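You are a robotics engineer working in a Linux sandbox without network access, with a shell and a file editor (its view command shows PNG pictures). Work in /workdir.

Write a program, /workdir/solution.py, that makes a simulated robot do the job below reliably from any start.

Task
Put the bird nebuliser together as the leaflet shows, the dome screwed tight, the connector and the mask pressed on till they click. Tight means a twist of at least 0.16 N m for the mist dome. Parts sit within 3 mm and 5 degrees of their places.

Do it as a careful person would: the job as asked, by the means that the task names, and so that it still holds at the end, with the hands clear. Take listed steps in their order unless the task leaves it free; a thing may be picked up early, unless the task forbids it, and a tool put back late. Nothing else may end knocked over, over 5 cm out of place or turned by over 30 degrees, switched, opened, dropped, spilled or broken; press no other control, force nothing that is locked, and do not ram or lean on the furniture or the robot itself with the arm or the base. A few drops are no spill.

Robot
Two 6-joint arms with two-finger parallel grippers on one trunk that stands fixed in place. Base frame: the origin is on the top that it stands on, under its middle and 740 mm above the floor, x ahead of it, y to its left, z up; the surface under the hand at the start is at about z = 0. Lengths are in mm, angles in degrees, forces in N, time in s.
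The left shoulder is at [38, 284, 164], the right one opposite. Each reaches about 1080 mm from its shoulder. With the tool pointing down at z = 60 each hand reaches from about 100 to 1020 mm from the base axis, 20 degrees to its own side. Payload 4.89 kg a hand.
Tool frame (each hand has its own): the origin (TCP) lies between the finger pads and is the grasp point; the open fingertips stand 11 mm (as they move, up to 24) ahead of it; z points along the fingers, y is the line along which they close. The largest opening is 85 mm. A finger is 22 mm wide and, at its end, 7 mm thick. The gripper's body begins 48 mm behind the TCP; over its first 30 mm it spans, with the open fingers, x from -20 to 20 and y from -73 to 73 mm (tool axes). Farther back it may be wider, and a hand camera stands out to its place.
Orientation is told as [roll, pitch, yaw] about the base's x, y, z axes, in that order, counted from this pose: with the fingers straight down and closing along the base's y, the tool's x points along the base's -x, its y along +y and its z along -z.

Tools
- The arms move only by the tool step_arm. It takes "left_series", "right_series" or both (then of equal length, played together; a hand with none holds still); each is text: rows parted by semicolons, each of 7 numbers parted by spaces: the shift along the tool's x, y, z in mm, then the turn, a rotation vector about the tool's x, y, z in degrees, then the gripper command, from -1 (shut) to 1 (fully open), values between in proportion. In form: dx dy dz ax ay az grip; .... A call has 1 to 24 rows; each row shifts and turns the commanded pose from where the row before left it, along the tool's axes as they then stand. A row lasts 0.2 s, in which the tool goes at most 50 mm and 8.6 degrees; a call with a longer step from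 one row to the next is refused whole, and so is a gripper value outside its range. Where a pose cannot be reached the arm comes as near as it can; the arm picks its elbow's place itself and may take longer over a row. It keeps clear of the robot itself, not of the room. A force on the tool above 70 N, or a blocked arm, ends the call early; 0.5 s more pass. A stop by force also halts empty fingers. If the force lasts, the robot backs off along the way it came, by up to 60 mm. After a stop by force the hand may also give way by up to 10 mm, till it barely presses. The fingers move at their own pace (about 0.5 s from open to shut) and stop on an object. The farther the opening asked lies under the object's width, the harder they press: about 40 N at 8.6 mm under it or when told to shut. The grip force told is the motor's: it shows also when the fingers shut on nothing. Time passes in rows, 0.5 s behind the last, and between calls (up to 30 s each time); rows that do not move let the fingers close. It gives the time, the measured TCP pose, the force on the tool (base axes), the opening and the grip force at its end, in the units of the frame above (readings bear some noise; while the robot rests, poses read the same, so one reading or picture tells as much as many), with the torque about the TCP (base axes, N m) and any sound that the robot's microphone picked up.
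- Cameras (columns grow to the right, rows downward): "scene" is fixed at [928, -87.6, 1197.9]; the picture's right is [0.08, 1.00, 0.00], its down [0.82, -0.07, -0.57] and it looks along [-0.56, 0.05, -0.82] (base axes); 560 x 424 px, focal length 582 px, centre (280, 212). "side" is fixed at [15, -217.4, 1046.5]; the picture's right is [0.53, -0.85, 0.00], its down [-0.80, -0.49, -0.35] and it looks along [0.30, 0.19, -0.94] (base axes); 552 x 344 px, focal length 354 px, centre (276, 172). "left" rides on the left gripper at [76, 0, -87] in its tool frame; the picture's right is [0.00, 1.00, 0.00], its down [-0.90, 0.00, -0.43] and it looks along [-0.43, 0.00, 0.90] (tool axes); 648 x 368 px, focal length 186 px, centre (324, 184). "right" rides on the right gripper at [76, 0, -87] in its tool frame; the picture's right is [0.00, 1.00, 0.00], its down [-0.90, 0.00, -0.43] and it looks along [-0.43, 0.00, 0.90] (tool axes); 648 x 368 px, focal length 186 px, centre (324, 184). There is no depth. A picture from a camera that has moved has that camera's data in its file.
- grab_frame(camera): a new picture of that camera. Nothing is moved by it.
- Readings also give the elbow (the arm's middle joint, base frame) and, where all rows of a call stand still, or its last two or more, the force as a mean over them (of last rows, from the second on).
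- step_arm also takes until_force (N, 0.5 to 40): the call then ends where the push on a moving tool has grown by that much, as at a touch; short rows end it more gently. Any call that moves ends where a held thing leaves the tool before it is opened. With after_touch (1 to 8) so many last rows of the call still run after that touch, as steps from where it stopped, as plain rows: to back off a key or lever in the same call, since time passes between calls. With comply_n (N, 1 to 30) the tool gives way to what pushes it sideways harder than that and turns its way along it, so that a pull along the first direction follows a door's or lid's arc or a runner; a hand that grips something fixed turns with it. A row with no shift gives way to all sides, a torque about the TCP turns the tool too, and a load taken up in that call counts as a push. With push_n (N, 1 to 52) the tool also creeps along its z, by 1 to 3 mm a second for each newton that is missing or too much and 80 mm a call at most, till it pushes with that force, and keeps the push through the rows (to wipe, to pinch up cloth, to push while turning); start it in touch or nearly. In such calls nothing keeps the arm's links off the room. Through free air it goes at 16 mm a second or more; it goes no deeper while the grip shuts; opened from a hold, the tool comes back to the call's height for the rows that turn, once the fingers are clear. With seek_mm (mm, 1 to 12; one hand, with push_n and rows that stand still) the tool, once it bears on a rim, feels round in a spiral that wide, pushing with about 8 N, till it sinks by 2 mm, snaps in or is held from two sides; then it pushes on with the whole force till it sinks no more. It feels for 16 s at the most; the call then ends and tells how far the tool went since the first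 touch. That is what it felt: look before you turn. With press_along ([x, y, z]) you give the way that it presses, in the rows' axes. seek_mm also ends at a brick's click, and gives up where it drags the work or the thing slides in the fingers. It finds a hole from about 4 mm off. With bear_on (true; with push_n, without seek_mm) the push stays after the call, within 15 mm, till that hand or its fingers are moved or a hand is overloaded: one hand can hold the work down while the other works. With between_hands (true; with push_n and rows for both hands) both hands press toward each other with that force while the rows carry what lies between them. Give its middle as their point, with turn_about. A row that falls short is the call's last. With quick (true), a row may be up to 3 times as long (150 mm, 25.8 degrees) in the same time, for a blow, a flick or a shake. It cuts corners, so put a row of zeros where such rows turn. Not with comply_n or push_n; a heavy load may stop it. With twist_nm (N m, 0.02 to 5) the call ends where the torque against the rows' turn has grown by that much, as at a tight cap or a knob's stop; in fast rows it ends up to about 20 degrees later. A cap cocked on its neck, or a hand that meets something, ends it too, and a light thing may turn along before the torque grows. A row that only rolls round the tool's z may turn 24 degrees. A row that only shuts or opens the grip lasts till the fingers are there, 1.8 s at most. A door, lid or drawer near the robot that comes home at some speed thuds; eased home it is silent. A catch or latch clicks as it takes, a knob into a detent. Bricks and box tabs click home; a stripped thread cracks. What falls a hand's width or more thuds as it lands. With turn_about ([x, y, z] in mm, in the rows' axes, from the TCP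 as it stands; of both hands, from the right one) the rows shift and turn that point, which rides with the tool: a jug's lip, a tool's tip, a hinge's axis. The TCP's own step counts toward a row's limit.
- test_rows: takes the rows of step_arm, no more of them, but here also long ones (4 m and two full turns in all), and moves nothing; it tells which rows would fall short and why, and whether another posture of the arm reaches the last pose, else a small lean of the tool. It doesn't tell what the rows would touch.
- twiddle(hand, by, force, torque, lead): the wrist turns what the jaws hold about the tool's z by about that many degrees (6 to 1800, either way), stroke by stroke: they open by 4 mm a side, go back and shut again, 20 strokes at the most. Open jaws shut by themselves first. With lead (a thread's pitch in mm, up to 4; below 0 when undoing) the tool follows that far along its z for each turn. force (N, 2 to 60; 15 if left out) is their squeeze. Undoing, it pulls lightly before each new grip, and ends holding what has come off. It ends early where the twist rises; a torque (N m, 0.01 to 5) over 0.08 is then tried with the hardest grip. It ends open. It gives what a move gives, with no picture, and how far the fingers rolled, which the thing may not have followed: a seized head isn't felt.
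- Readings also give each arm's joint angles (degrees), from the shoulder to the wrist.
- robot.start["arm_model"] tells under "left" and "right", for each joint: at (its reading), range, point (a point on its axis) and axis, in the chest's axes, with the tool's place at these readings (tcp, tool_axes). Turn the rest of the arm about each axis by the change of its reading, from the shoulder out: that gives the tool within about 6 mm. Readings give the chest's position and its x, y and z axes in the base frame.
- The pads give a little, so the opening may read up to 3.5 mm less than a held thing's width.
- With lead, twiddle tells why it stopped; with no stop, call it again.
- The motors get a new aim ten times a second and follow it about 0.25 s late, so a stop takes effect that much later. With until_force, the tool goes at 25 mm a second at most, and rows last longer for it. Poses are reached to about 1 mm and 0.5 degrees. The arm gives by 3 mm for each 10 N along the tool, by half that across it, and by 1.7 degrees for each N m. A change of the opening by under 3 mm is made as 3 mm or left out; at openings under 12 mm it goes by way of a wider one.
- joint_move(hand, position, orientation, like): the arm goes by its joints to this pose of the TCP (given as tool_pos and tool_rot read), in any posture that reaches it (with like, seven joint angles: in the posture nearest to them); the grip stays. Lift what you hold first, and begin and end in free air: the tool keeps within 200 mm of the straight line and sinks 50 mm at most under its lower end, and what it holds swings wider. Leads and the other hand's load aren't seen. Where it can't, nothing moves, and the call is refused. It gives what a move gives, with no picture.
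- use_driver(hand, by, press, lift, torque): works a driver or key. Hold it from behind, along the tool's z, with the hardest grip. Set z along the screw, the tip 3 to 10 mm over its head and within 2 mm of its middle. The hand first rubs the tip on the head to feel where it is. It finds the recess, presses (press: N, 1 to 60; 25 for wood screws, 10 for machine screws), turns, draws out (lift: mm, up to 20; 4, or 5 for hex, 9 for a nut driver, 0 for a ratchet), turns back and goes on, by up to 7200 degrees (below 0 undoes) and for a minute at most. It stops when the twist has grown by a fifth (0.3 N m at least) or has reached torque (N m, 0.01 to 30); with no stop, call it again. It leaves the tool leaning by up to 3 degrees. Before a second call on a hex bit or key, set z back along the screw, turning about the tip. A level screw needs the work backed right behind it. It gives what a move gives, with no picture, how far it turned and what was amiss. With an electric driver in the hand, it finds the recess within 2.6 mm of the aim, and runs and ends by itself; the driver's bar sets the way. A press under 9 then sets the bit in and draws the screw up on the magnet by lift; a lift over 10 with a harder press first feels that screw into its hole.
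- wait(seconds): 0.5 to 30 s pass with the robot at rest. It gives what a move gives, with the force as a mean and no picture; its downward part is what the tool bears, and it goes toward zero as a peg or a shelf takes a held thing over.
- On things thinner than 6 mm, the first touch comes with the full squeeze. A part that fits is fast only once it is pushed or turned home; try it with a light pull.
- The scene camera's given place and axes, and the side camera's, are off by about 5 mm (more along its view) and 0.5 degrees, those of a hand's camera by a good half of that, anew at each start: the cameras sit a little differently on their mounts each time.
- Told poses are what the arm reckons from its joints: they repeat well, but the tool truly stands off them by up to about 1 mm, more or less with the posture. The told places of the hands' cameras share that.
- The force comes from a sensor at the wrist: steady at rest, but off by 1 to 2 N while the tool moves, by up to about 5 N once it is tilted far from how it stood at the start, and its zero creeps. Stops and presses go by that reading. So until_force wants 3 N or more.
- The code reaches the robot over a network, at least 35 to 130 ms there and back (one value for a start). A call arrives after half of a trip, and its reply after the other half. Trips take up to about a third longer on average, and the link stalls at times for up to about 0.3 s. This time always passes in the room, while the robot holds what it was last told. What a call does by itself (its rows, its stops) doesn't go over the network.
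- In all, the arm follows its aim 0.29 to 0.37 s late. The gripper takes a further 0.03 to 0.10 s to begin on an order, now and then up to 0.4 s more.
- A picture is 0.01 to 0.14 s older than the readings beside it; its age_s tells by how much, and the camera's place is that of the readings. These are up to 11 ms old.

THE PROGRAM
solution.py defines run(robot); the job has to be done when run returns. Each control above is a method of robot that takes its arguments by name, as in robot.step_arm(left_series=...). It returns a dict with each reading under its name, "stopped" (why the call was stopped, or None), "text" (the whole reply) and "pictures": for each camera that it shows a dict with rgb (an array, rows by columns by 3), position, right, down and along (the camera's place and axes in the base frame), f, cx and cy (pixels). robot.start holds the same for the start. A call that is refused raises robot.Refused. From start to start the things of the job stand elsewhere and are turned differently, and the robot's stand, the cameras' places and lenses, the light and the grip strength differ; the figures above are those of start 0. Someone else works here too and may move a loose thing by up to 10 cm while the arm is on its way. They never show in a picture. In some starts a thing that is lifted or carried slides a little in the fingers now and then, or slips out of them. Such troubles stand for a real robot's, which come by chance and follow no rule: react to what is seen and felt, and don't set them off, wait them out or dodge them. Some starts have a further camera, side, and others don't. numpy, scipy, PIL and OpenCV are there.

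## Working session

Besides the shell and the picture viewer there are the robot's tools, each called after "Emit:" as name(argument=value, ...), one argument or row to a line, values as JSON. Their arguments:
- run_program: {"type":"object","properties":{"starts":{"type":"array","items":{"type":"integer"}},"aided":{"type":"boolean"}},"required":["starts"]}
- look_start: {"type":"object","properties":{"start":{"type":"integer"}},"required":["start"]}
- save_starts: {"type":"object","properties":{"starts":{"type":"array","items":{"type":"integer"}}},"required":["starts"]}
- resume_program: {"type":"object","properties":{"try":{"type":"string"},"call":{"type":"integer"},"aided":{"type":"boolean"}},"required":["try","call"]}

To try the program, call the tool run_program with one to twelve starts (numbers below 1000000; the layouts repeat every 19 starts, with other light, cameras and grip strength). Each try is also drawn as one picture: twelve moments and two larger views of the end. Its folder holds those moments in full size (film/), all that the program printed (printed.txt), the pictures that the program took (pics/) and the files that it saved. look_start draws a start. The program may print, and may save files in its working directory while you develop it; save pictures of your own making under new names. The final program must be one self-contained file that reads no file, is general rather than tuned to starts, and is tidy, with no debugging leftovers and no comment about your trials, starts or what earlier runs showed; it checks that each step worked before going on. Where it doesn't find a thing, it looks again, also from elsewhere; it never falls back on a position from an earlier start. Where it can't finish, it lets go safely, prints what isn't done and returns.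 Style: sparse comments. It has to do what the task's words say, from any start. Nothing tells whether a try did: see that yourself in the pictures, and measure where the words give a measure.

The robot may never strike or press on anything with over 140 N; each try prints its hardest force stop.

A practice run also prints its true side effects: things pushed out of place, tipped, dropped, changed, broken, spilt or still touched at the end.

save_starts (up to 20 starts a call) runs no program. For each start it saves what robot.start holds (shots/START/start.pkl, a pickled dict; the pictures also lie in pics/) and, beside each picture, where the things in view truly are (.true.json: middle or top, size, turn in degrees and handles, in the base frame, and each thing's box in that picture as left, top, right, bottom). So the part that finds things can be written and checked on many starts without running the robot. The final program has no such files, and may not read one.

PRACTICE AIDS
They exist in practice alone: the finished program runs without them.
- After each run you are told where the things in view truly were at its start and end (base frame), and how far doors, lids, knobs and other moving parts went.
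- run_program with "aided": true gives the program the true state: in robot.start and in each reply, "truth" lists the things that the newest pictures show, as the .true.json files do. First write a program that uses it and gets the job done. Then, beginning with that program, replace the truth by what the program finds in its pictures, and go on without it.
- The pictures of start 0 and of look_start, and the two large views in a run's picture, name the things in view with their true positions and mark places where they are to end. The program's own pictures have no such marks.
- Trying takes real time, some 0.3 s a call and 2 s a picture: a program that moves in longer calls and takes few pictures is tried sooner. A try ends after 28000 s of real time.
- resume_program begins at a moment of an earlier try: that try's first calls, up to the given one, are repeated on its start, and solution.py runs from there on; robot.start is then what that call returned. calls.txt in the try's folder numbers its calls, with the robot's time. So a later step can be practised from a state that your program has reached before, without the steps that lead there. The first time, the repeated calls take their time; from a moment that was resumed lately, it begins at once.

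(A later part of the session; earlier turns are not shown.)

```bash
cd /workdir; cat runs/033_start111/log.txt | cut -c1-230 | sed -n 60,260p
```

```text
    identify t dome 0.78 [ 266.31 -191.     29.4 ] lean 90.0 dir 108 (2.2s)
    identify nector 0.72 [252.65 387.82  14.9 ] lean 90.0 dir 12 (0.4s)
    identify k mask 0.77 [ 318.   -315.65   29.5 ] lean 0.0 dir 0 (1.9s)
#73 t77 step l  [400.8, 519.9, 379.3] [-0.3, 0.1, 0.1] F [0.4, 0.3, -0.1] w 85.1 0.0  {'head pan, tilt': [4.6, 65.8]}
#75 t80 step r  [284.6, -100.5, 121.7] [0.0, -21.9, 29.9] F [-0.5, -0.8, -0.2] w 85.1 0.1  {'head pan, tilt': [4.6, 65.8]}
#76 t81 wait r {'seconds': 0.5} [284.7, -100.4, 121.9] [0.1, -21.9, 29.9] F [-0.37, -0.94, -0.23] w 85.1 0.2  {'head pan, tilt': [4.6, 65.8]}
#77 pic v017 right
#79 t84 step r  [288.6, -101.4, 121.6] [0.2, -22.3, 120.1] F [-2.0, 0.0, 0.9] w 85.1 0.1  {'head pan, tilt': [4.6, 65.8]}
#80 t85 wait r {'seconds': 0.5} [288.7, -101.4, 121.6] [0.2, -22.3, 120.0] F [-2.02, 0.26, 0.97] w 85.1 0.0  {'head pan, tilt': [4.6, 65.8]}
#81 pic v018 right
    identify ne cup 0.98 [283.92 -96.91  16.  ] lean 0.0 dir 0 (0.4s)
    identify k mask 0.34 [-77.73 421.53  22.34] lean 74.5 dir 165 (0.6s)
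#83 t89 step r  [285.0, -96.9, 94.6] [0.0, 0.2, 74.9] F [-1.1, -0.4, -0.3] w 54.0 0.0  {'head pan, tilt': [4.6, 65.8]}
    reach_for right seats True w 38 score 17.4 grasp [283.92 -96.91  39.76] [ 0.  0. -1.] release [228.1    9.3   90.01] [ 0.  0. -1.] (3.4s)
#85 t90 wait r {'seconds': 0.5} [284.9, -96.9, 94.6] [0.0, 0.2, 75.1] F [-1.2, -0.2, -0.29] w 54.0 0.1  {'head pan, tilt': [4.6, 65.8]}
#86 pic v019 right
    follow ne cup 1.00 shift [-0.58  0.04  0.  ] [283.34 -96.87  16.  ] lean 0.0 dir 0
#87 t91 step r  [283.6, -97.0, 85.1] [0.0, 0.2, 75.1] F [-0.1, 0.0, -0.2] w 54.0 0.1  {'head pan, tilt': [4.6, 65.8]}
#88 t94 step r {'until_force': 6} [283.4, -96.9, 39.4] [0.0, 0.2, 75.1] F [-0.1, -0.5, 0.0] w 54.0 0.1  {'head pan, tilt': [4.6, 65.8]}
#89 t95 wait r {'seconds': 0.5} [283.4, -96.8, 39.5] [0.0, 0.2, 75.1] F [-0.03, -0.22, 0.1] w 54.0 0.1  {'head pan, tilt': [4.6, 65.8]}
#90 pic v020 right
    follow ne cup 0.99 shift [0.12 0.45 0.  ] [283.45 -96.42  16.  ] lean 0.0 dir 0
#91 t97 step r  [283.5, -96.8, 39.6] [0.0, 0.2, 75.1] F [-0.25, -0.29, 0.27] w 37.7 47.2  {'head pan, tilt': [4.6, 65.8]}
#92 t98 step r {'until_force': 20} [283.7, -97.0, 51.2] [0.0, 0.2, 75.1] F [0.0, -0.1, -0.6] w 37.7 47.0  {'head pan, tilt': [4.6, 65.8]}
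#93 t100 step r  [283.6, -97.0, 95.4] [0.0, 0.2, 75.1] F [-0.3, 0.1, -0.1] w 37.7 47.3  {'head pan, tilt': [4.6, 65.8]}
#95 t102 step r  [227.6, 9.3, 121.2] [0.1, 0.0, 45.5] F [-0.6, -0.2, -0.4] w 37.7 46.8  {'head pan, tilt': [4.6, 65.8]}
#96 t103 wait r {'seconds': 0.5} [227.6, 9.1, 121.1] [0.1, 0.1, 45.6] F [-0.53, -0.26, -0.31] w 37.7 47.4  {'head pan, tilt': [4.6, 65.8]}
#97 pic v021 right
    in_hand ne cup moved [0.53 0.6  0.29] turn 0.2 share 1.00 -> [227.26   9.59  97.05] lean 0.2 dir 3 (0.0s)
#99 t104 step r  [229.1, 8.4, 113.3] [0.1, 0.1, 45.5] F [0.0, -0.1, 0.2] w 37.7 47.2  {'head pan, tilt': [4.6, 65.8]}
    level 73.2 (0.0s)
#100 t106 step r {'until_force': 5} [228.5, 9.2, 102.2] [0.1, 0.1, 45.5] F [-0.5, 0.3, -0.1] w 37.7 46.5 UF {'head pan, tilt': [4.6, 65.8]}
    level 62.1 (0.0s)
#101 t108 step r {'until_force': 8} [228.3, 9.5, 89.6] [-0.1, -0.3, 45.6] F [-0.6, -0.1, 0.8] w 37.7 46.8 UF {'head pan, tilt': [4.6, 65.8]}
    level 49.5 (0.0s)
#102 t109 step r  [228.3, 9.5, 89.6] [-0.1, -0.3, 45.6] F [-0.31, -0.17, 0.13] w 54.4 0.0  {'head pan, tilt': [4.6, 65.8]}
#103 t110 step r  [228.7, 8.8, 144.8] [-0.1, -0.3, 45.6] F [-0.4, -0.2, -0.8] w 54.4 0.1  {'head pan, tilt': [4.6, 65.8]}
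#104 t111 wait r {'seconds': 0.5} [228.7, 8.8, 144.6] [-0.1, -0.3, 45.6] F [-0.36, 0.02, -0.55] w 54.4 0.0  {'head pan, tilt': [4.6, 65.8]}
#105 pic v022 right
    sits ne cup True off [-0.2   0.01 -0.55] lean 0.2 share 1.00 (0.0s)
>>> The medicine cup is in place. [113s]
#106 t112 step r  [228.6, 8.8, 144.6] [-0.1, -0.3, 45.6] F [-0.36, 0.02, -0.5] w 85.1 0.0  {'head pan, tilt': [4.6, 65.8]}
#108 t114 step r  [157.7, -22.3, 102.9] [-0.3, 10.0, 29.5] F [-0.3, 0.3, 0.2] w 85.1 0.1  {'head pan, tilt': [4.6, 65.8]}
#109 t115 wait r {'seconds': 0.5} [157.8, -22.2, 103.0] [-0.3, 10.1, 29.6] F [-0.4, 0.33, 0.26] w 85.1 0.0  {'head pan, tilt': [4.6, 65.8]}
#110 pic v023 right
#112 t120 step r  [112.2, -50.9, 118.7] [0.1, -22.1, 119.9] F [-2.8, 0.7, 1.7] w 85.1 0.0  {'head pan, tilt': [4.6, 65.8]}
#113 t120 wait r {'seconds': 0.5} [112.1, -50.9, 118.7] [0.1, -22.1, 119.9] F [-2.72, 0.49, 1.84] w 85.1 0.0  {'head pan, tilt': [4.6, 65.8]}
#114 pic v024 right
    identify baffle 1.00 [108.33 -48.2   12.15] lean 0.0 dir 0 (0.3s)
    identify k mask 0.49 [129.99  19.24  22.34] lean 74.5 dir 1 (0.8s)
#116 t124 step r  [108.2, -47.5, 92.3] [0.0, 0.2, 134.9] F [-0.6, -0.2, 0.0] w 34.0 0.1  {'head pan, tilt': [4.6, 65.8]}
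    reach_for right seats True w 17.5 score 17.4 grasp [108.33 -48.2   36.72] [ 0.  0. -1.] release [228.1    9.3  111.98] [ 0.  0. -1.] (2.9s)
#118 t125 wait r {'seconds': 0.5} [108.2, -47.5, 92.4] [0.0, 0.1, 134.9] F [-0.46, -0.25, 0.14] w 34.0 0.1  {'head pan, tilt': [4.6, 65.8]}
#119 pic v025 right
    follow baffle 1.00 shift [-0.59 -0.38  0.  ] [107.75 -48.58  12.15] lean 0.0 dir 0
#120 t126 step r  [107.3, -48.5, 81.3] [0.0, 0.1, 134.9] F [-0.6, 0.3, 0.0] w 34.0 0.1  {'head pan, tilt': [4.6, 65.8]}
#121 t128 step r {'until_force': 6} [107.3, -48.5, 36.8] [0.0, 0.1, 134.9] F [-0.1, -0.5, 0.0] w 34.0 0.0  {'head pan, tilt': [4.6, 65.8]}
#122 t129 wait r {'seconds': 0.5} [107.3, -48.5, 36.9] [0.0, 0.1, 134.9] F [-0.08, -0.16, 0.07] w 34.0 0.0  {'head pan, tilt': [4.6, 65.8]}
#123 pic v026 right
    follow baffle 1.00 shift [0.08 0.25 0.  ] [107.82 -48.33  12.15] lean 0.0 dir 0
#124 t130 step r  [107.3, -48.5, 37.0] [0.0, 0.1, 134.9] F [-0.23, -0.21, 0.79] w 17.8 46.8  {'head pan, tilt': [4.6, 65.8]}
#125 t132 step r {'until_force': 20} [107.1, -48.4, 48.2] [0.0, 0.0, 134.9] F [-0.3, -0.4, -0.5] w 17.8 47.0  {'head pan, tilt': [4.6, 65.8]}
#126 t133 step r  [107.4, -48.7, 91.8] [0.0, 0.1, 134.8] F [-0.5, -0.2, -0.2] w 17.8 47.5  {'head pan, tilt': [4.6, 65.8]}
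#128 t136 step r  [114.6, -36.7, 289.0] [-0.1, 0.0, 134.8] F [-0.7, 0.2, -0.6] w 0.0 37.8 stopped in row 9 (right hand): the held thing left the tool; the commanded pose is now the measured one {'head pan, tilt': [4.6, 65.8], 'hea
>>> Trying again: stopped in row 9 (right hand): the held thing left the tool. [140s]
#129 t137 step r  [114.5, -36.6, 289.2] [-0.1, 0.0, 134.8] F [-0.54, 0.07, -0.55] w 34.0 0.0  {'head pan, tilt': [4.6, 65.8]}
#130 t138 step r  [114.8, -36.4, 344.1] [-0.1, 0.0, 134.8] F [-0.1, -0.3, -0.3] w 34.0 0.0  {'head pan, tilt': [4.6, 65.8]}
#132 t143 step r  [380.3, -200.1, 379.4] [0.2, -15.1, -0.1] F [-0.1, -0.1, -1.0] w 34.0 0.0  {'head pan, tilt': [4.6, 65.8]}
#133 t144 wait r {'seconds': 0.5} [380.2, -199.8, 379.4] [0.1, -15.1, 0.1] F [0.14, -0.32, -1.17] w 34.0 0.1  {'head pan, tilt': [4.6, 65.8]}
#134 pic v027 right
#136 t146 step l  [380.2, 199.7, 379.7] [0.1, -14.8, 0.2] F [-0.2, 0.6, 0.0] w 85.1 0.0  {'head pan, tilt': [4.6, 65.8]}
#137 t147 wait r {'seconds': 0.5} [380.2, -199.8, 379.4] [0.1, -15.1, 0.1] F [0.11, -0.3, -1.17] w 34.0 0.1  {'head pan, tilt': [4.6, 65.8]}
#138 pic v028 left
#140 t149 step l  [290.9, 200.0, 399.8] [0.1, 9.8, -0.2] F [0.8, -0.6, 0.2] w 85.1 0.0  {'head pan, tilt': [4.6, 65.8]}
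#141 t150 wait r {'seconds': 0.5} [380.3, -199.8, 379.4] [0.1, -15.1, 0.1] F [0.07, -0.32, -1.18] w 34.0 0.1  {'head pan, tilt': [4.6, 65.8]}
#142 pic v029 left
#144 t151 step r  [289.8, -199.7, 400.4] [-0.1, 9.8, 0.1] F [-0.5, 0.3, 0.1] w 34.0 0.1  {'head pan, tilt': [4.6, 65.8]}
#145 t152 wait r {'seconds': 0.5} [289.9, -199.5, 400.3] [-0.1, 10.0, 0.0] F [-0.71, 0.25, 0.27] w 34.0 0.1  {'head pan, tilt': [4.6, 65.8]}
#146 pic v030 right
    identify baffle 0.74 [134.96  23.33  14.46] lean 126.0 dir -93 (0.8s)
#148 t156 step r  [400.8, -520.1, 379.6] [0.3, 0.1, -0.1] F [-0.3, 0.3, -0.6] w 34.0 0.1  {'head pan, tilt': [4.6, 65.8]}
#150 t158 step l  [253.0, 23.1, 117.1] [0.0, 40.3, 0.1] F [0.7, -0.6, 0.5] w 85.1 0.1  {'head pan, tilt': [4.6, 65.8]}
#151 t159 wait r {'seconds': 0.5} [400.6, -519.9, 379.8] [0.0, 0.2, -0.1] F [-0.37, 0.23, -0.52] w 34.0 0.1  {'head pan, tilt': [4.6, 65.8]}
#152 pic v031 left
#154 t163 step l  [117.9, 53.2, 167.6] [-0.2, -21.9, -59.8] F [0.4, 0.1, 0.2] w 85.1 0.0  {'head pan, tilt': [4.6, 65.8]}
#155 t164 wait r {'seconds': 0.5} [400.6, -519.8, 379.8] [0.0, 0.2, -0.1] F [-0.34, 0.22, -0.54] w 34.0 0.0  {'head pan, tilt': [4.6, 65.8]}
#156 pic v032 left
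    identify baffle 0.96 [134.65  24.32  14.46] lean 126.0 dir -84 (0.3s)
#158 t168 step l  [399.4, 520.3, 379.9] [-0.2, 0.0, 0.0] F [0.5, -1.0, 0.1] w 85.1 0.2  {'head pan, tilt': [4.6, 65.8]}
#159 t169 step r  [400.6, -519.8, 379.7] [0.0, 0.2, -0.1] F [-0.33, 0.22, -0.49] w 85.1 0.1  {'head pan, tilt': [4.6, 65.8]}
#161 t173 step r  [224.4, 7.5, 155.1] [-0.4, -29.9, 30.0] F [-0.4, -1.3, -0.3] w 85.1 0.0  {'head pan, tilt': [4.6, 65.8]}
#162 t174 wait r {'seconds': 0.5} [224.5, 7.1, 155.4] [-0.1, -29.8, 30.0] F [-0.6, -1.27, -0.04] w 85.1 0.1  {'head pan, tilt': [4.6, 65.8]}
#163 pic v033 right
    sits ne cup True off [ 0.05 -0.07 -0.51] lean 0.1 share 1.00 (9.4s)
    reach_for NONE (0.3s)
>>> Trying again: no hand can get at the mist baffle. [182s]
#165 t178 step r  [161.6, 70.7, 105.1] [-0.1, 10.1, 59.9] F [0.0, 0.8, -0.7] w 85.1 0.0  {'head pan, tilt': [4.6, 65.8]}
#166 t179 wait r {'seconds': 0.5} [161.4, 70.7, 104.8] [-0.1, 10.1, 59.9] F [0.29, 0.59, -0.45] w 85.1 0.0  {'head pan, tilt': [4.6, 65.8]}
#167 pic v034 right
#169 t183 step r  [136.5, 22.2, 119.7] [-0.1, -22.3, 149.9] F [-1.8, 0.5, 1.6] w 85.1 0.2  {'head pan, tilt': [4.6, 65.8]}
#170 t184 wait r {'seconds': 0.5} [136.5, 22.2, 119.6] [-0.1, -22.2, 149.9] F [-1.58, 0.73, 1.63] w 85.1 0.1  {'head pan, tilt': [4.6, 65.8]}
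#171 pic v035 right
    identify baffle 0.91 [134.4   24.41  14.46] lean 126.0 dir -82 (0.3s)
    identify t dome 0.45 [255.37 395.32  29.4 ] lean 90.0 dir 8 (0.9s)
    identify k mask 0.51 [131.81  51.33  22.34] lean 74.5 dir -1 (0.9s)
#173 t188 step r  [230.1, 5.7, 155.3] [0.0, -30.1, 119.9] F [-2.9, 0.1, 2.0] w 85.1 0.0  {'head pan, tilt': [4.6, 65.8]}
#174 t189 wait r {'seconds': 0.5} [230.0, 6.0, 155.5] [-0.1, -30.0, 120.1] F [-2.64, 0.3, 2.1] w 85.1 0.0  {'head pan, tilt': [4.6, 65.8]}
#175 pic v036 right
    sits ne cup True off [ 0.05  0.2  -0.71] lean 0.1 share 1.00 (4.6s)
    reach_for NONE (0.3s)
>>> Trying again: no hand can get at the mist baffle. [197s]
#177 t191 step r  [135.9, 23.0, 120.0] [-0.1, -21.8, 150.4] F [-1.9, 0.1, 1.2] w 85.1 0.2  {'head pan, tilt': [4.6, 65.8]}
#178 t192 wait r {'seconds': 0.5} [136.2, 22.8, 120.0] [-0.1, -22.0, 150.2] F [-1.8, 0.42, 1.38] w 85.1 0.1  {'head pan, tilt': [4.6, 65.8]}
#179 pic v037 right
#181 t196 step r  [161.8, 71.4, 105.7] [-0.1, 9.9, 60.1] F [0.2, 0.0, -0.1] w 85.1 0.1  {'head pan, tilt': [4.6, 65.8]}
#182 t197 wait r {'seconds': 0.5} [161.6, 71.2, 105.6] [-0.1, 9.9, 60.1] F [0.26, 0.27, -0.24] w 85.1 0.1  {'head pan, tilt': [4.6, 65.8]}
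#183 pic v038 right
    identify baffle 0.89 [134.37  24.42  14.46] lean 126.0 dir -82 (0.3s)
    identify t dome 0.48 [251.78 436.43  36.8 ] lean 0.0 dir 0 (0.8s)
    identify k mask 0.52 [241.1  399.88  29.5 ] lean 180.0 dir 77 (0.9s)
#185 t202 step r  [195.1, -10.1, 193.3] [0.0, -30.1, 30.1] F [-0.5, -0.3, 0.1] w 85.1 0.0  {'head pan, tilt': [4.6, 65.8]}
#186 t203 wait r {'seconds': 0.5} [195.2, -9.9, 193.2] [-0.1, -30.0, 30.2] F [-0.35, -0.78, 0.07] w 85.1 0.0  {'head pan, tilt': [4.6, 65.8]}
#187 pic v039 right
    sits ne cup True off [ 0.01 -0.07 -0.39] lean 0.2 share 1.00 (4.9s)
    reach_for NONE (0.3s)
>>> Trying again: no hand can get at the mist baffle. [212s]
#189 t205 step r  [116.9, -5.3, 167.5] [0.1, -21.9, 59.8] F [-1.1, -0.9, 0.4] w 85.1 0.1  {'head pan, tilt': [4.6, 65.8]}
#190 t206 wait r {'seconds': 0.5} [116.8, -5.3, 167.4] [0.1, -21.9, 59.9] F [-1.03, -1.04, 0.6] w 85.1 0.0  {'head pan, tilt': [4.6, 65.8]}
#191 pic v040 right
#193 t210 step r  [253.7, 24.9, 116.5] [-0.1, 40.2, 0.0] F [-1.5, 1.9, 2.3] w 85.1 0.0  {'head pan, tilt': [4.6, 65.8]}
#194 t211 wait r {'seconds': 0.5} [253.6, 24.9, 116.5] [-0.1, 40.0, 0.0] F [-1.78, 1.61, 1.95] w 85.1 0.0  {'head pan, tilt': [4.6, 65.8]}
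#195 pic v041 right
    identify baffle 0.92 [134.17  24.11  14.46] lean 126.0 dir -83 (0.3s)
    identify k mask 0.47 [210.64  36.68  72.34] lean 74.5 dir 180 (1.0s)
#197 t215 step r  [244.8, 18.6, 153.7] [0.1, -15.1, 30.2] F [0.0, -0.7, -0.3] w 85.1 0.0  {'head pan, tilt': [4.6, 65.8]}
#198 t216 wait r {'seconds': 0.5} [244.8, 18.7, 153.5] [0.1, -15.0, 30.1] F [0.05, -0.6, -0.32] w 85.1 0.0  {'head pan, tilt': [4.6, 65.8]}
#199 pic v042 right
    sits ne cup True off [ 0.13  0.14 -0.07] lean 0.1 share 1.00 (5.7s)
    reach_for NONE (0.3s)
>>> Trying again: no hand can get at the mist baffle. [228s]
#201 t218 step r  [116.6, -5.7, 167.4] [-0.2, -22.2, 60.3] F [-1.4, -1.0, -0.2] w 85.1 0.1  {'head pan, tilt': [4.6, 65.8]}
#202 t220 wait r {'seconds': 0.5} [117.1, -5.6, 167.3] [-0.1, -22.0, 60.2] F [-1.19, -0.95, -0.06] w 85.1 0.1  {'head pan, tilt': [4.6, 65.8]}
#203 pic v043 right
#205 t222 step r  [188.2, 23.8, 105.6] [-0.1, 10.2, 0.0] F [-0.8, 0.1, 1.0] w 85.1 0.0  {'head pan, tilt': [4.6, 65.8]}
#206 t223 wait r {'seconds': 0.5} [188.1, 23.7, 105.8] [-0.1, 10.1, 0.1] F [-0.86, 0.14, 0.75] w 85.1 0.0  {'head pan, tilt': [4.6, 65.8]}
#207 pic v044 right
    identify baffle 0.93 [134.34  24.23  14.46] lean 126.0 dir -81 (0.4s)
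    identify k mask 0.47 [132.92  81.93  22.34] lean 74.5 dir -50 (0.9s)
#209 t228 step r  [224.5, 7.6, 156.0] [0.0, -30.1, 30.0] F [-0.7, -1.2, -0.3] w 85.1 0.0  {'head pan, tilt': [4.6, 65.8]}
#210 t229 wait r {'seconds': 0.5} [224.5, 7.6, 155.9] [0.0, -30.0, 29.9] F [-0.6, -0.98, -0.24] w 85.1 0.1  {'head pan, tilt': [4.6, 65.8]}
#211 pic v045 right
    sits ne cup True off [-0.02 -0.   -0.66] lean 0.4 share 1.00 (5.6s)
    reach_for NONE (0.3s)
>>> Trying again: no hand can get at the mist baffle. [244s]
#213 t231 step r  [116.5, -5.1, 167.5] [0.0, -21.9, 59.9] F [-1.2, -0.3, 0.7] w 85.1 0.1  {'head pan, tilt': [4.6, 65.8]}
#214 t232 wait r {'seconds': 0.5} [117.2, -5.1, 167.6] [-0.1, -22.0, 59.9] F [-1.27, -0.38, 0.59] w 85.1 0.0  {'head pan, tilt': [4.6, 65.8]}
#215 pic v046 right
#217 t236 step r  [136.6, 23.2, 120.1] [0.2, -21.9, 150.0] F [-2.2, 0.6, 1.6] w 85.1 0.1  {'head pan, tilt': [4.6, 65.8]}
#218 t237 wait r {'seconds': 0.5} [136.5, 23.0, 120.1] [0.2, -21.8, 150.0] F [-2.08, 0.78, 1.77] w 85.1 0.1  {'head pan, tilt': [4.6, 65.8]}
#219 pic v047 right
    identify baffle 0.88 [134.38  24.09  14.46] lean 126.0 dir -81 (0.3s)
    identify t dome 0.41 [255.44 395.5   29.4 ] lean 90.0 dir 9 (1.3s)
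    identify k mask 0.43 [555.28 444.69  29.5 ] lean 0.0 dir 0 (0.8s)
#221 t242 step r  [227.7, 5.4, 155.8] [0.2, -30.1, 89.9] F [-2.5, -0.3, 1.1] w 85.1 0.0  {'head pan, tilt': [4.6, 65.8]}
#222 t244 wait r {'seconds': 0.5} [227.6, 5.5, 155.6] [0.1, -30.1, 90.0] F [-2.75, -0.14, 1.28] w 85.1 0.1  {'head pan, tilt': [4.6, 65.8]}
#223 pic v048 right
    sits ne cup True off [-0.01  0.19 -0.5 ] lean 0.4 share 1.00 (7.0s)
    reach_for NONE (0.3s)
>>> Stopped: no hand can get at the mist baffle. [264s]
>>> Not fitted: mist baffle, mist dome, ribbed connector, beak mask [264s]
#225 t249 step r  [399.1, -519.7, 380.1] [0.0, -0.2, 0.2] F [0.0, 0.1, 0.1] w 85.1 0.0  {'head pan, tilt': [4.6, 65.8]}
```

View /workdir/runs/033_start111/film.png

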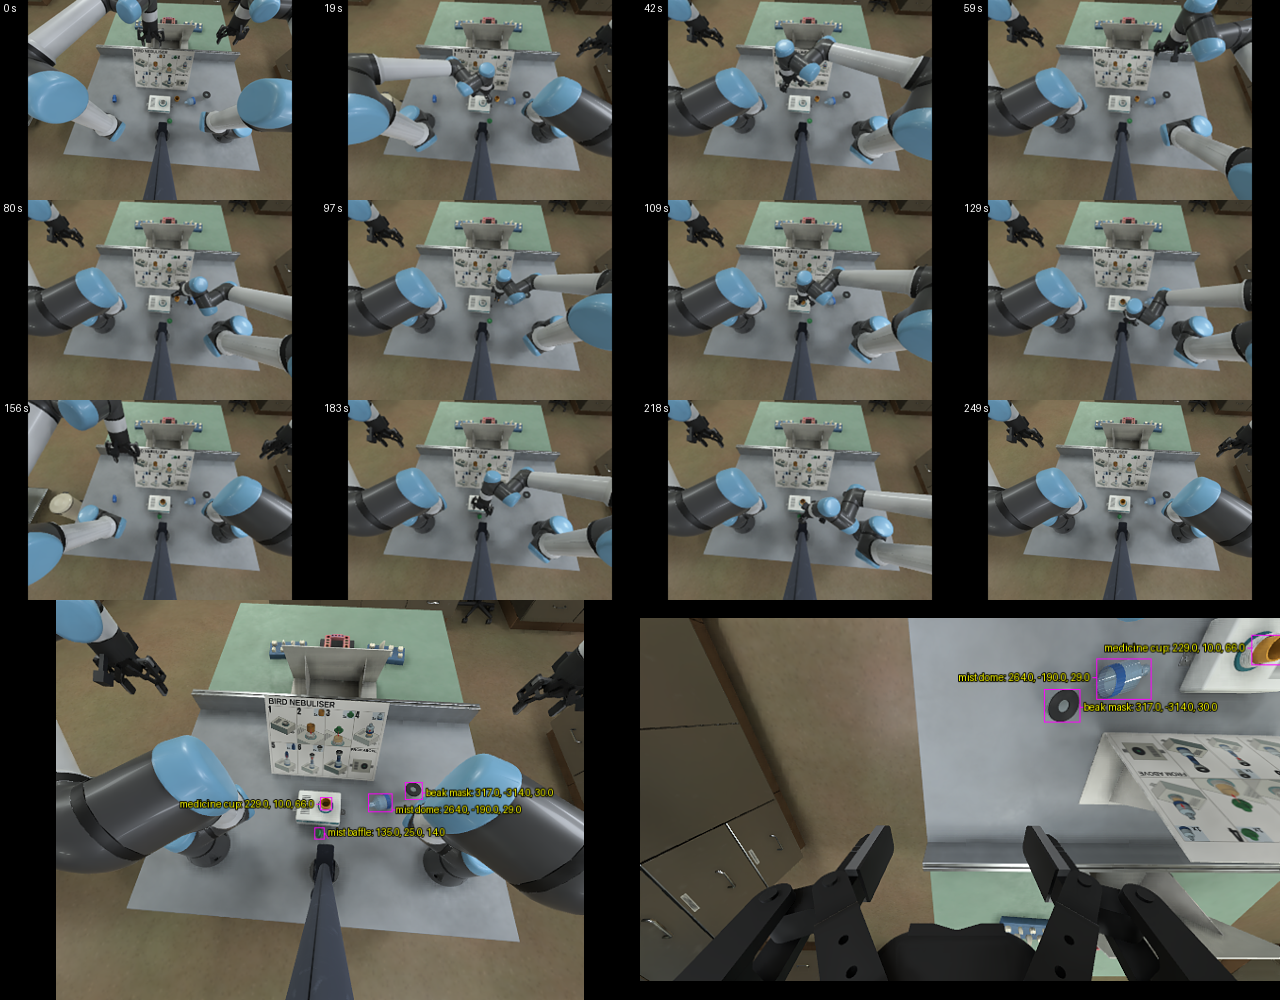

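```bash
cd /workdir; cat dev/p1_base.py dev/p3_arm.py
```

```text
"""Assembles the bird nebuliser: cup, baffle, dome (screwed), connector and mask (clicked on)."""
import collections
import contextlib
import functools
import itertools
import math
from dataclasses import dataclass, field, replace

import cv2
import numpy as np
from scipy import ndimage
from scipy.optimize import least_squares
from scipy.spatial.transform import Rotation

X, Y, Z = np.eye(3)
DOWN = np.diag([-1.0, 1.0, -1.0])
HANDS = ("left", "right")
SIDE = {"left": 1, "right": -1}
OTHER = {"left": "right", "right": "left"}


class Trouble(Exception):
    """A step did not work; the caller may look again and retry."""


def unit(v):
    v = np.asarray(v, float)
    return v / np.maximum(np.linalg.norm(v, axis=-1, keepdims=True), 1e-9)


def spin(axis, degrees):
    return Rotation.from_rotvec(unit(axis) * math.radians(degrees)).as_matrix()


def angle(a, b):
    return math.degrees(math.acos(np.clip(unit(a) @ unit(b), -1, 1)))


def swing(a, b):
    """The least rotation that takes direction a to direction b."""
    axis = np.cross(a, b)
    if np.linalg.norm(axis) < 1e-9:
        axis = across(a)[0]
    return spin(axis, angle(a, b))


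def across(axis):
    u = unit(np.cross(axis, Y if abs(axis[1]) < 0.9 else X))
    return u, np.cross(axis, u)


def heading(degrees):
    return np.array([math.cos(math.radians(degrees)), math.sin(math.radians(degrees)), 0.0])


@dataclass
class Pose:
    p: np.ndarray
    R: np.ndarray

    def __matmul__(self, other):
        if isinstance(other, Pose):
            return Pose(self.p + self.R @ other.p, self.R @ other.R)
        return np.asarray(other) @ self.R.T + self.p

    def inv(self):
        return Pose(-self.R.T @ self.p, self.R.T)

    def shifted(self, by):
        return Pose(self.p + by, self.R)

    def turned(self, R, about):
        return Pose(about + R @ (self.p - about), R @ self.R)

    def angle_to(self, other):
        return math.degrees(math.acos(np.clip(((self.R * other.R).sum() - 1) / 2, -1, 1)))

    def toward(self, other, share):
        turn = Rotation.from_matrix(self.R.T @ other.R).as_rotvec()
        return Pose(self.p + share * (other.p - self.p),
                    self.R @ Rotation.from_rotvec(share * turn).as_matrix())

    @property
    def axis(self):
        return self.R[:, 2]


def upright(p, axis=Z):
    return Pose(np.array(p, float), swing(Z, axis))


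def pointing_down(p, yaw=0.0, pitch=0.0):
    return Pose(np.array(p, float), spin(Z, yaw) @ spin(Y, pitch) @ DOWN)


# ---------------------------------------------------------------- the kit, in mm

RING = np.array([heading(a) for a in range(0, 360, 10)])


@dataclass(frozen=True)
class Part:
    name: str
    bands: tuple    # convex stretches from the bottom up, each as (radius, height) circles
    tint: str       # the colour that it is found by
    tones: tuple    # how strongly each band shows that colour
    grips: tuple    # width, lowest and highest level of stretches for the pads; the first one seats it
    seat: float     # level of its bottom when assembled,
    start: float    # when it is set in but not yet fastened,
    mouth: float    # and where it first meets what takes it
    veil: float     # level below which its outline is lost among the others' there
    rests: tuple    # leans of its axis in which it can lie still
    window: tuple = None    # an opening in one end: its radius, outer and inner level, and tone

    @property
    def circles(self):
        return np.array([circle for band in self.bands for circle in band], float)

    @property
    def length(self):
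        return self.circles[:, 1].max()

    @property
    def radius(self):
        return self.circles[:, 0].max()

    @property
    def squat(self):
        return self.length < 1.8 * self.radius

    @property
    def focus(self):
        """The middle of what shows its colour."""
        return np.mean([h for band, tone in zip(self.bands, self.tones) if tone for _, h in band]) * Z

    def middle(self, pose):
        return pose @ (self.length / 2 * Z)

    def lowest(self, pose):
        r, h = self.circles.T
        up = pose.axis[2]
        return pose.p[2] + (h * up - r * math.sqrt(max(1 - up * up, 0))).min()

    def resting(self, spot, axis, level=0.0):
        """Its pose with its middle over the spot and its lowest point at the level."""
        pose = upright(np.array([spot[0], spot[1], 0.0]) - self.length / 2 * axis, axis)
        return pose.shifted((level - self.lowest(pose)) * Z)

    def flipped(self, pose):
        return upright(pose @ (self.length * Z), -pose.axis)

    def points(self):
        return np.concatenate([r * RING[::4] + h * Z for r, h in self.circles])


CUP = Part("medicine cup", (((18, 0), (19, 1.3), (19, 32)),),
           "orange", (1,), ((38, 17, 32), (38, 0, 32)), 50, 50, 65.3, 64, (0, 90, 180))
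BAFFLE = Part("mist baffle", (((14, 0), (15.3, 2), (15.3, 6.3)), ((19, 6.3), (19, 10.6)), ((9, 10.6), (9, 24.3))),
              "green", (1, 1, 1), ((17.5, 12.5, 24.5), (38, -2, 18)), 75, 75, 82, 81, (0, 126, 180))
DOME = Part("mist dome", (((29.2, 0), (29.4, 15)), ((28.3, 15), (28.5, 44), (14.4, 56.5), (14.4, 58)),
                          ((10.9, 58), (10.9, 72.3), (10, 73.6))),
            "sky", (1, 0.5, 0.5), ((57, 12, 44), (22, 60, 73)), 54, 62.6, 69, 61, (0, 90, 122), (27, 0, 0, 0.5))
CONNECTOR = Part("ribbed connector", (((14.9, 0), (14.8, 40.5), (11, 43)), ((11, 43), (11, 54.5), (10, 56))),
                 "blue", (1, 1), ((30, 10, 41), (22, 44, 56)), 112, 120, 128, 127, (0, 90, 180))
MASK = Part("beak mask", (((15, 0), (15, 20)), ((15, 20), (28, 50), (28, 53.6)), ((28.9, 53.6), (28.9, 59))),
            "black", (0, 0, 1), ((57.5, 42, 59), (30, 0, 18)), 151.7, 152.8, 166, 166, (0, 74.5, 180),
            (10.9, 59, 53.8, 0))
UPTURNED_MASK = replace(MASK, tint="haze", tones=(1, 1, 1), rests=(180,), window=None)
PARTS = (CUP, BAFFLE, DOME, CONNECTOR, MASK)

DECK = 50.0
NECK_RADIUS = 25.0
CASE = ((-59, -53, 0), (59, 104, DECK))
SHEET_UP = np.array([0.5, 0.0, 0.866])
TABLE = ((-150, -620), (690, 620))


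# ---------------------------------------------------------------- arms and clearance

class Arm:
    """Kinematics of one six-joint arm, elbow up; the left one mirrors the right."""
    UPPER, FORE, OFFSET, WRIST, TOOL = 425.0, 392.0, 134.0, 100.0, 242.0

    def __init__(self, start, hand):
        model = start["arm_model"][hand]
        self.flip = np.array([1.0, -1.0 if hand == "left" else 1.0, 1.0])
        self.base = (np.array(start["chest position"]) + model["point"][0]) * self.flip
        limits = np.delete(np.array(model["range"]), 2, axis=0)
        self.low, self.high = limits[:, 0] + 3, limits[:, 1] - 3
        self.low[4], self.high[4] = 12, 168

    def joints(self, pose, limited=True):
        x, z = pose.R[:, 0] * self.flip, pose.axis * self.flip
        c = pose.p * self.flip - self.TOOL * z - self.base
        radius = math.hypot(c[0], c[1])
        q1 = math.atan2(c[1], c[0]) - math.asin(self.OFFSET / max(radius, self.OFFSET))
        out = heading(math.degrees(q1))
        side = np.cross(Z, out)
        q5 = math.acos(np.clip(z @ side, -1, 1))
        pitch = math.atan2(-z @ out, -z[2])
        r, h = c @ out - self.WRIST * math.cos(pitch), c[2] + self.WRIST * math.sin(pitch)
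        bend = (r * r + h * h - self.UPPER ** 2 - self.FORE ** 2) / (2 * self.UPPER * self.FORE)
        q3 = math.acos(np.clip(bend, -1, 1))
        q2 = math.atan2(r, h) - math.atan2(self.FORE * math.sin(q3), self.UPPER + self.FORE * bend)
        d = math.cos(pitch) * out - math.sin(pitch) * Z
        q6 = math.atan2(x @ np.cross(d, z), -x @ d)
        q = np.degrees([q1, q2, q3, q2 + q3 - pitch, q5, q6])
        reaches = radius > self.OFFSET + 20 and abs(bend) < 0.97 and (q > self.low).all() and (q < self.high).all()
        return q if reaches or not limited else None

    def tool(self, q):
        p, R, _ = self.chain(q)
        return Pose(p[0], R[0])

    def chain(self, qs):
        """Tool places, tool axes and the links as (end, end, radius) for rows of joint angles."""
        q1, q2, q3, q4, q5, q6 = np.radians(np.atleast_2d(qs)).T[:, :, None]
        out = np.cos(q1) * X + np.sin(q1) * Y
        side = np.cross(Z, out)
        elbow = self.base + self.UPPER * (np.sin(q2) * out + np.cos(q2) * Z)
        fore = np.sin(q2 + q3) * out + np.cos(q2 + q3) * Z
        wrist = elbow + self.FORE * fore
        pitch = q2 + q3 - q4
        d = np.cos(pitch) * out - np.sin(pitch) * Z
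        z = np.cos(q5) * side - np.sin(q5) * (np.sin(pitch) * out + np.cos(pitch) * Z)
        x = np.sin(q6) * np.cross(d, z) - np.cos(q6) * d
        knee = wrist + self.OFFSET * side
        centre = knee + self.WRIST * d
        base = self.base + 0 * out
        links = [(base * [1, 1, 0], base, 72), (base, base + 150 * side, 62),
                 (base + 138 * side, elbow + 138 * side, 52), (elbow + 150 * side, elbow, 60),
                 (elbow + 7 * side, wrist + 7 * side, 43), (wrist - 10 * side, knee, 43),
                 (knee - 20 * d, centre, 42), (centre - 28 * z, centre + 100 * z, 41),
                 (wrist, wrist + 55 * fore, 45)]
        x, z = x * self.flip, z * self.flip
        return ((centre * self.flip + self.TOOL * z), np.stack([x, np.cross(z, x), z], axis=-1),
                [(a * self.flip, b * self.flip, r) for a, b, r in links])


def tip_reach(opening):
    """How far the fingertips stand ahead of the TCP."""
    return float(np.interp(opening, [0, 20, 40, 60, 75, 85], [24.4, 24.2, 22.6, 19.2, 15.0, 11.0]))


def hand_boxes(opening):
    tip, pad = tip_reach(opening), opening / 2
    boxes = [((-20, -32, -104), (20, 32, -48)), ((-54, -20, -120), (-28, 20, -83)),
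             ((64, -22, -117), (100, 22, -83)), ((36, -10, -126), (66, 10, -104))]
    for s in (-1, 1):
        boxes += [((-11, s * pad, tip - 12), (11, s * (pad + 8), tip)),
                  ((-11, s * pad, tip - 38), (11, s * (pad + 14), tip - 8)),
                  ((-18, s * (pad + 2), tip - 56), (18, s * (pad + 32), tip - 39)),
                  ((-18, s * 30, -94), (18, s * max(66, pad + 28), tip - 62))]
    return [(np.array(a, float), np.array(b, float)) for a, b in boxes]


@functools.lru_cache(maxsize=64)
def hand_points(opening):
    """Points over the gripper and its camera, in the tool's frame."""
    points = []
    for a, b in hand_boxes(opening):
        counts = np.ceil(abs(b - a) / 16).astype(int) + 1
        grid = np.array(list(np.ndindex(*counts)))
        rim = ((grid == 0) | (grid == counts - 1)).sum(1) >= 2
        points.append(a + (b - a) * grid[rim] / (counts - 1))
    points.append([38 * heading(a) - h * Z for a in range(0, 360, 30) for h in (104, 125)])
    return np.concatenate(points)


def rod(a, b, radius):
    a, b = np.array(a, float), np.array(b, float)

    def distance(points):
        v, d = points - a, b - a
        t = np.clip((v * d).sum(-1) / (d * d).sum(-1), 0, 1)
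        return np.linalg.norm(v - t[..., None] * d, axis=-1) - radius
    return distance


def outside(excess):
    return np.linalg.norm(np.maximum(excess, 0), axis=-1) + np.minimum(excess.max(-1), 0)


def block(pose, low, high):
    back, low, high = pose.inv(), np.array(low), np.array(high)
    return lambda points: outside(abs(back @ points - (low + high) / 2) - (high - low) / 2)


def drum(pose, radius, low, high):
    def distance(points):
        v = points - pose.p
        h = v @ pose.axis
        r = np.sqrt(np.maximum((v * v).sum(-1) - h * h, 0))
        return outside(np.stack([r - radius, abs(h - (low + high) / 2) - (high - low) / 2], -1))
    return distance


def stand(pose):
    """The leaflet on its stand; the pose is the middle of the sheet's lower edge."""
    box, lean = block(pose, (0, -212, 0), (195, 212, 268)), pose.R @ unit(np.cross(SHEET_UP, Y))
    return lambda points: np.maximum(box(points), (points - pose.p) @ lean)


SHYNESS = (30, 24, 28, 0, 0)    # how far the robot keeps from its own first links
ORIGIN = upright([0, 0, 0])
MAST = [drum(ORIGIN, 50, 0, 85), block(ORIGIN, (-112, -31, 80), (77, 31, 104)),
        rod((0, 0, 100), (-225, 0, 1100), 20)]


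def clearance(arm, qs, tool_points, solids, floor=0.0):
    """The least gap between the arm, at each of these joint angles, and anything else; exact up to 30 mm."""
    p, R, links = arm.chain(qs)
    hand = tool_points @ R.transpose(0, 2, 1) + p[:, None]
    middle = (tool_points.min(0) + tool_points.max(0)) / 2
    middles, size = p + R @ middle, np.linalg.norm(tool_points - middle, axis=1).max()
    balls, radii, counts = [], [], [0]
    for a, b, r in links[5:] + links[2:5]:
        shares = np.linspace(0, 1, 2 + int(np.linalg.norm(b[0] - a[0]) / 35))[:, None]
        balls.append(a[:, None] + shares * (b - a)[:, None])
        radii += [r] * len(shares)
        counts.append(len(radii))
    balls, radii, wrist = np.concatenate(balls, axis=1), np.array(radii), slice(counts[3])
    gap = np.minimum(hand[..., 2].min(1), (balls[..., 2] - radii).min(1)) - floor
    for solid in solids:
        gap = np.minimum(gap, (solid(balls) - radii).min(1))
        near = solid(middles) < size + 30
        if near.any():
            gap[near] = np.minimum(gap[near], solid(hand[near]).min(1))
    for i, (a, b, r) in enumerate(links[:5]):
        r += SHYNESS[i]
        if i < 4:
            gap = np.minimum(gap, (rod(a[:, None], b[:, None], r)(balls[:, wrist]) - radii[wrist]).min(1))
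        near = rod(a, b, r)(middles) < size + 30
        if near.any():
            gap[near] = np.minimum(gap[near], rod(a[near, None], b[near, None], r)(hand[near]).min(1))
    return gap
```

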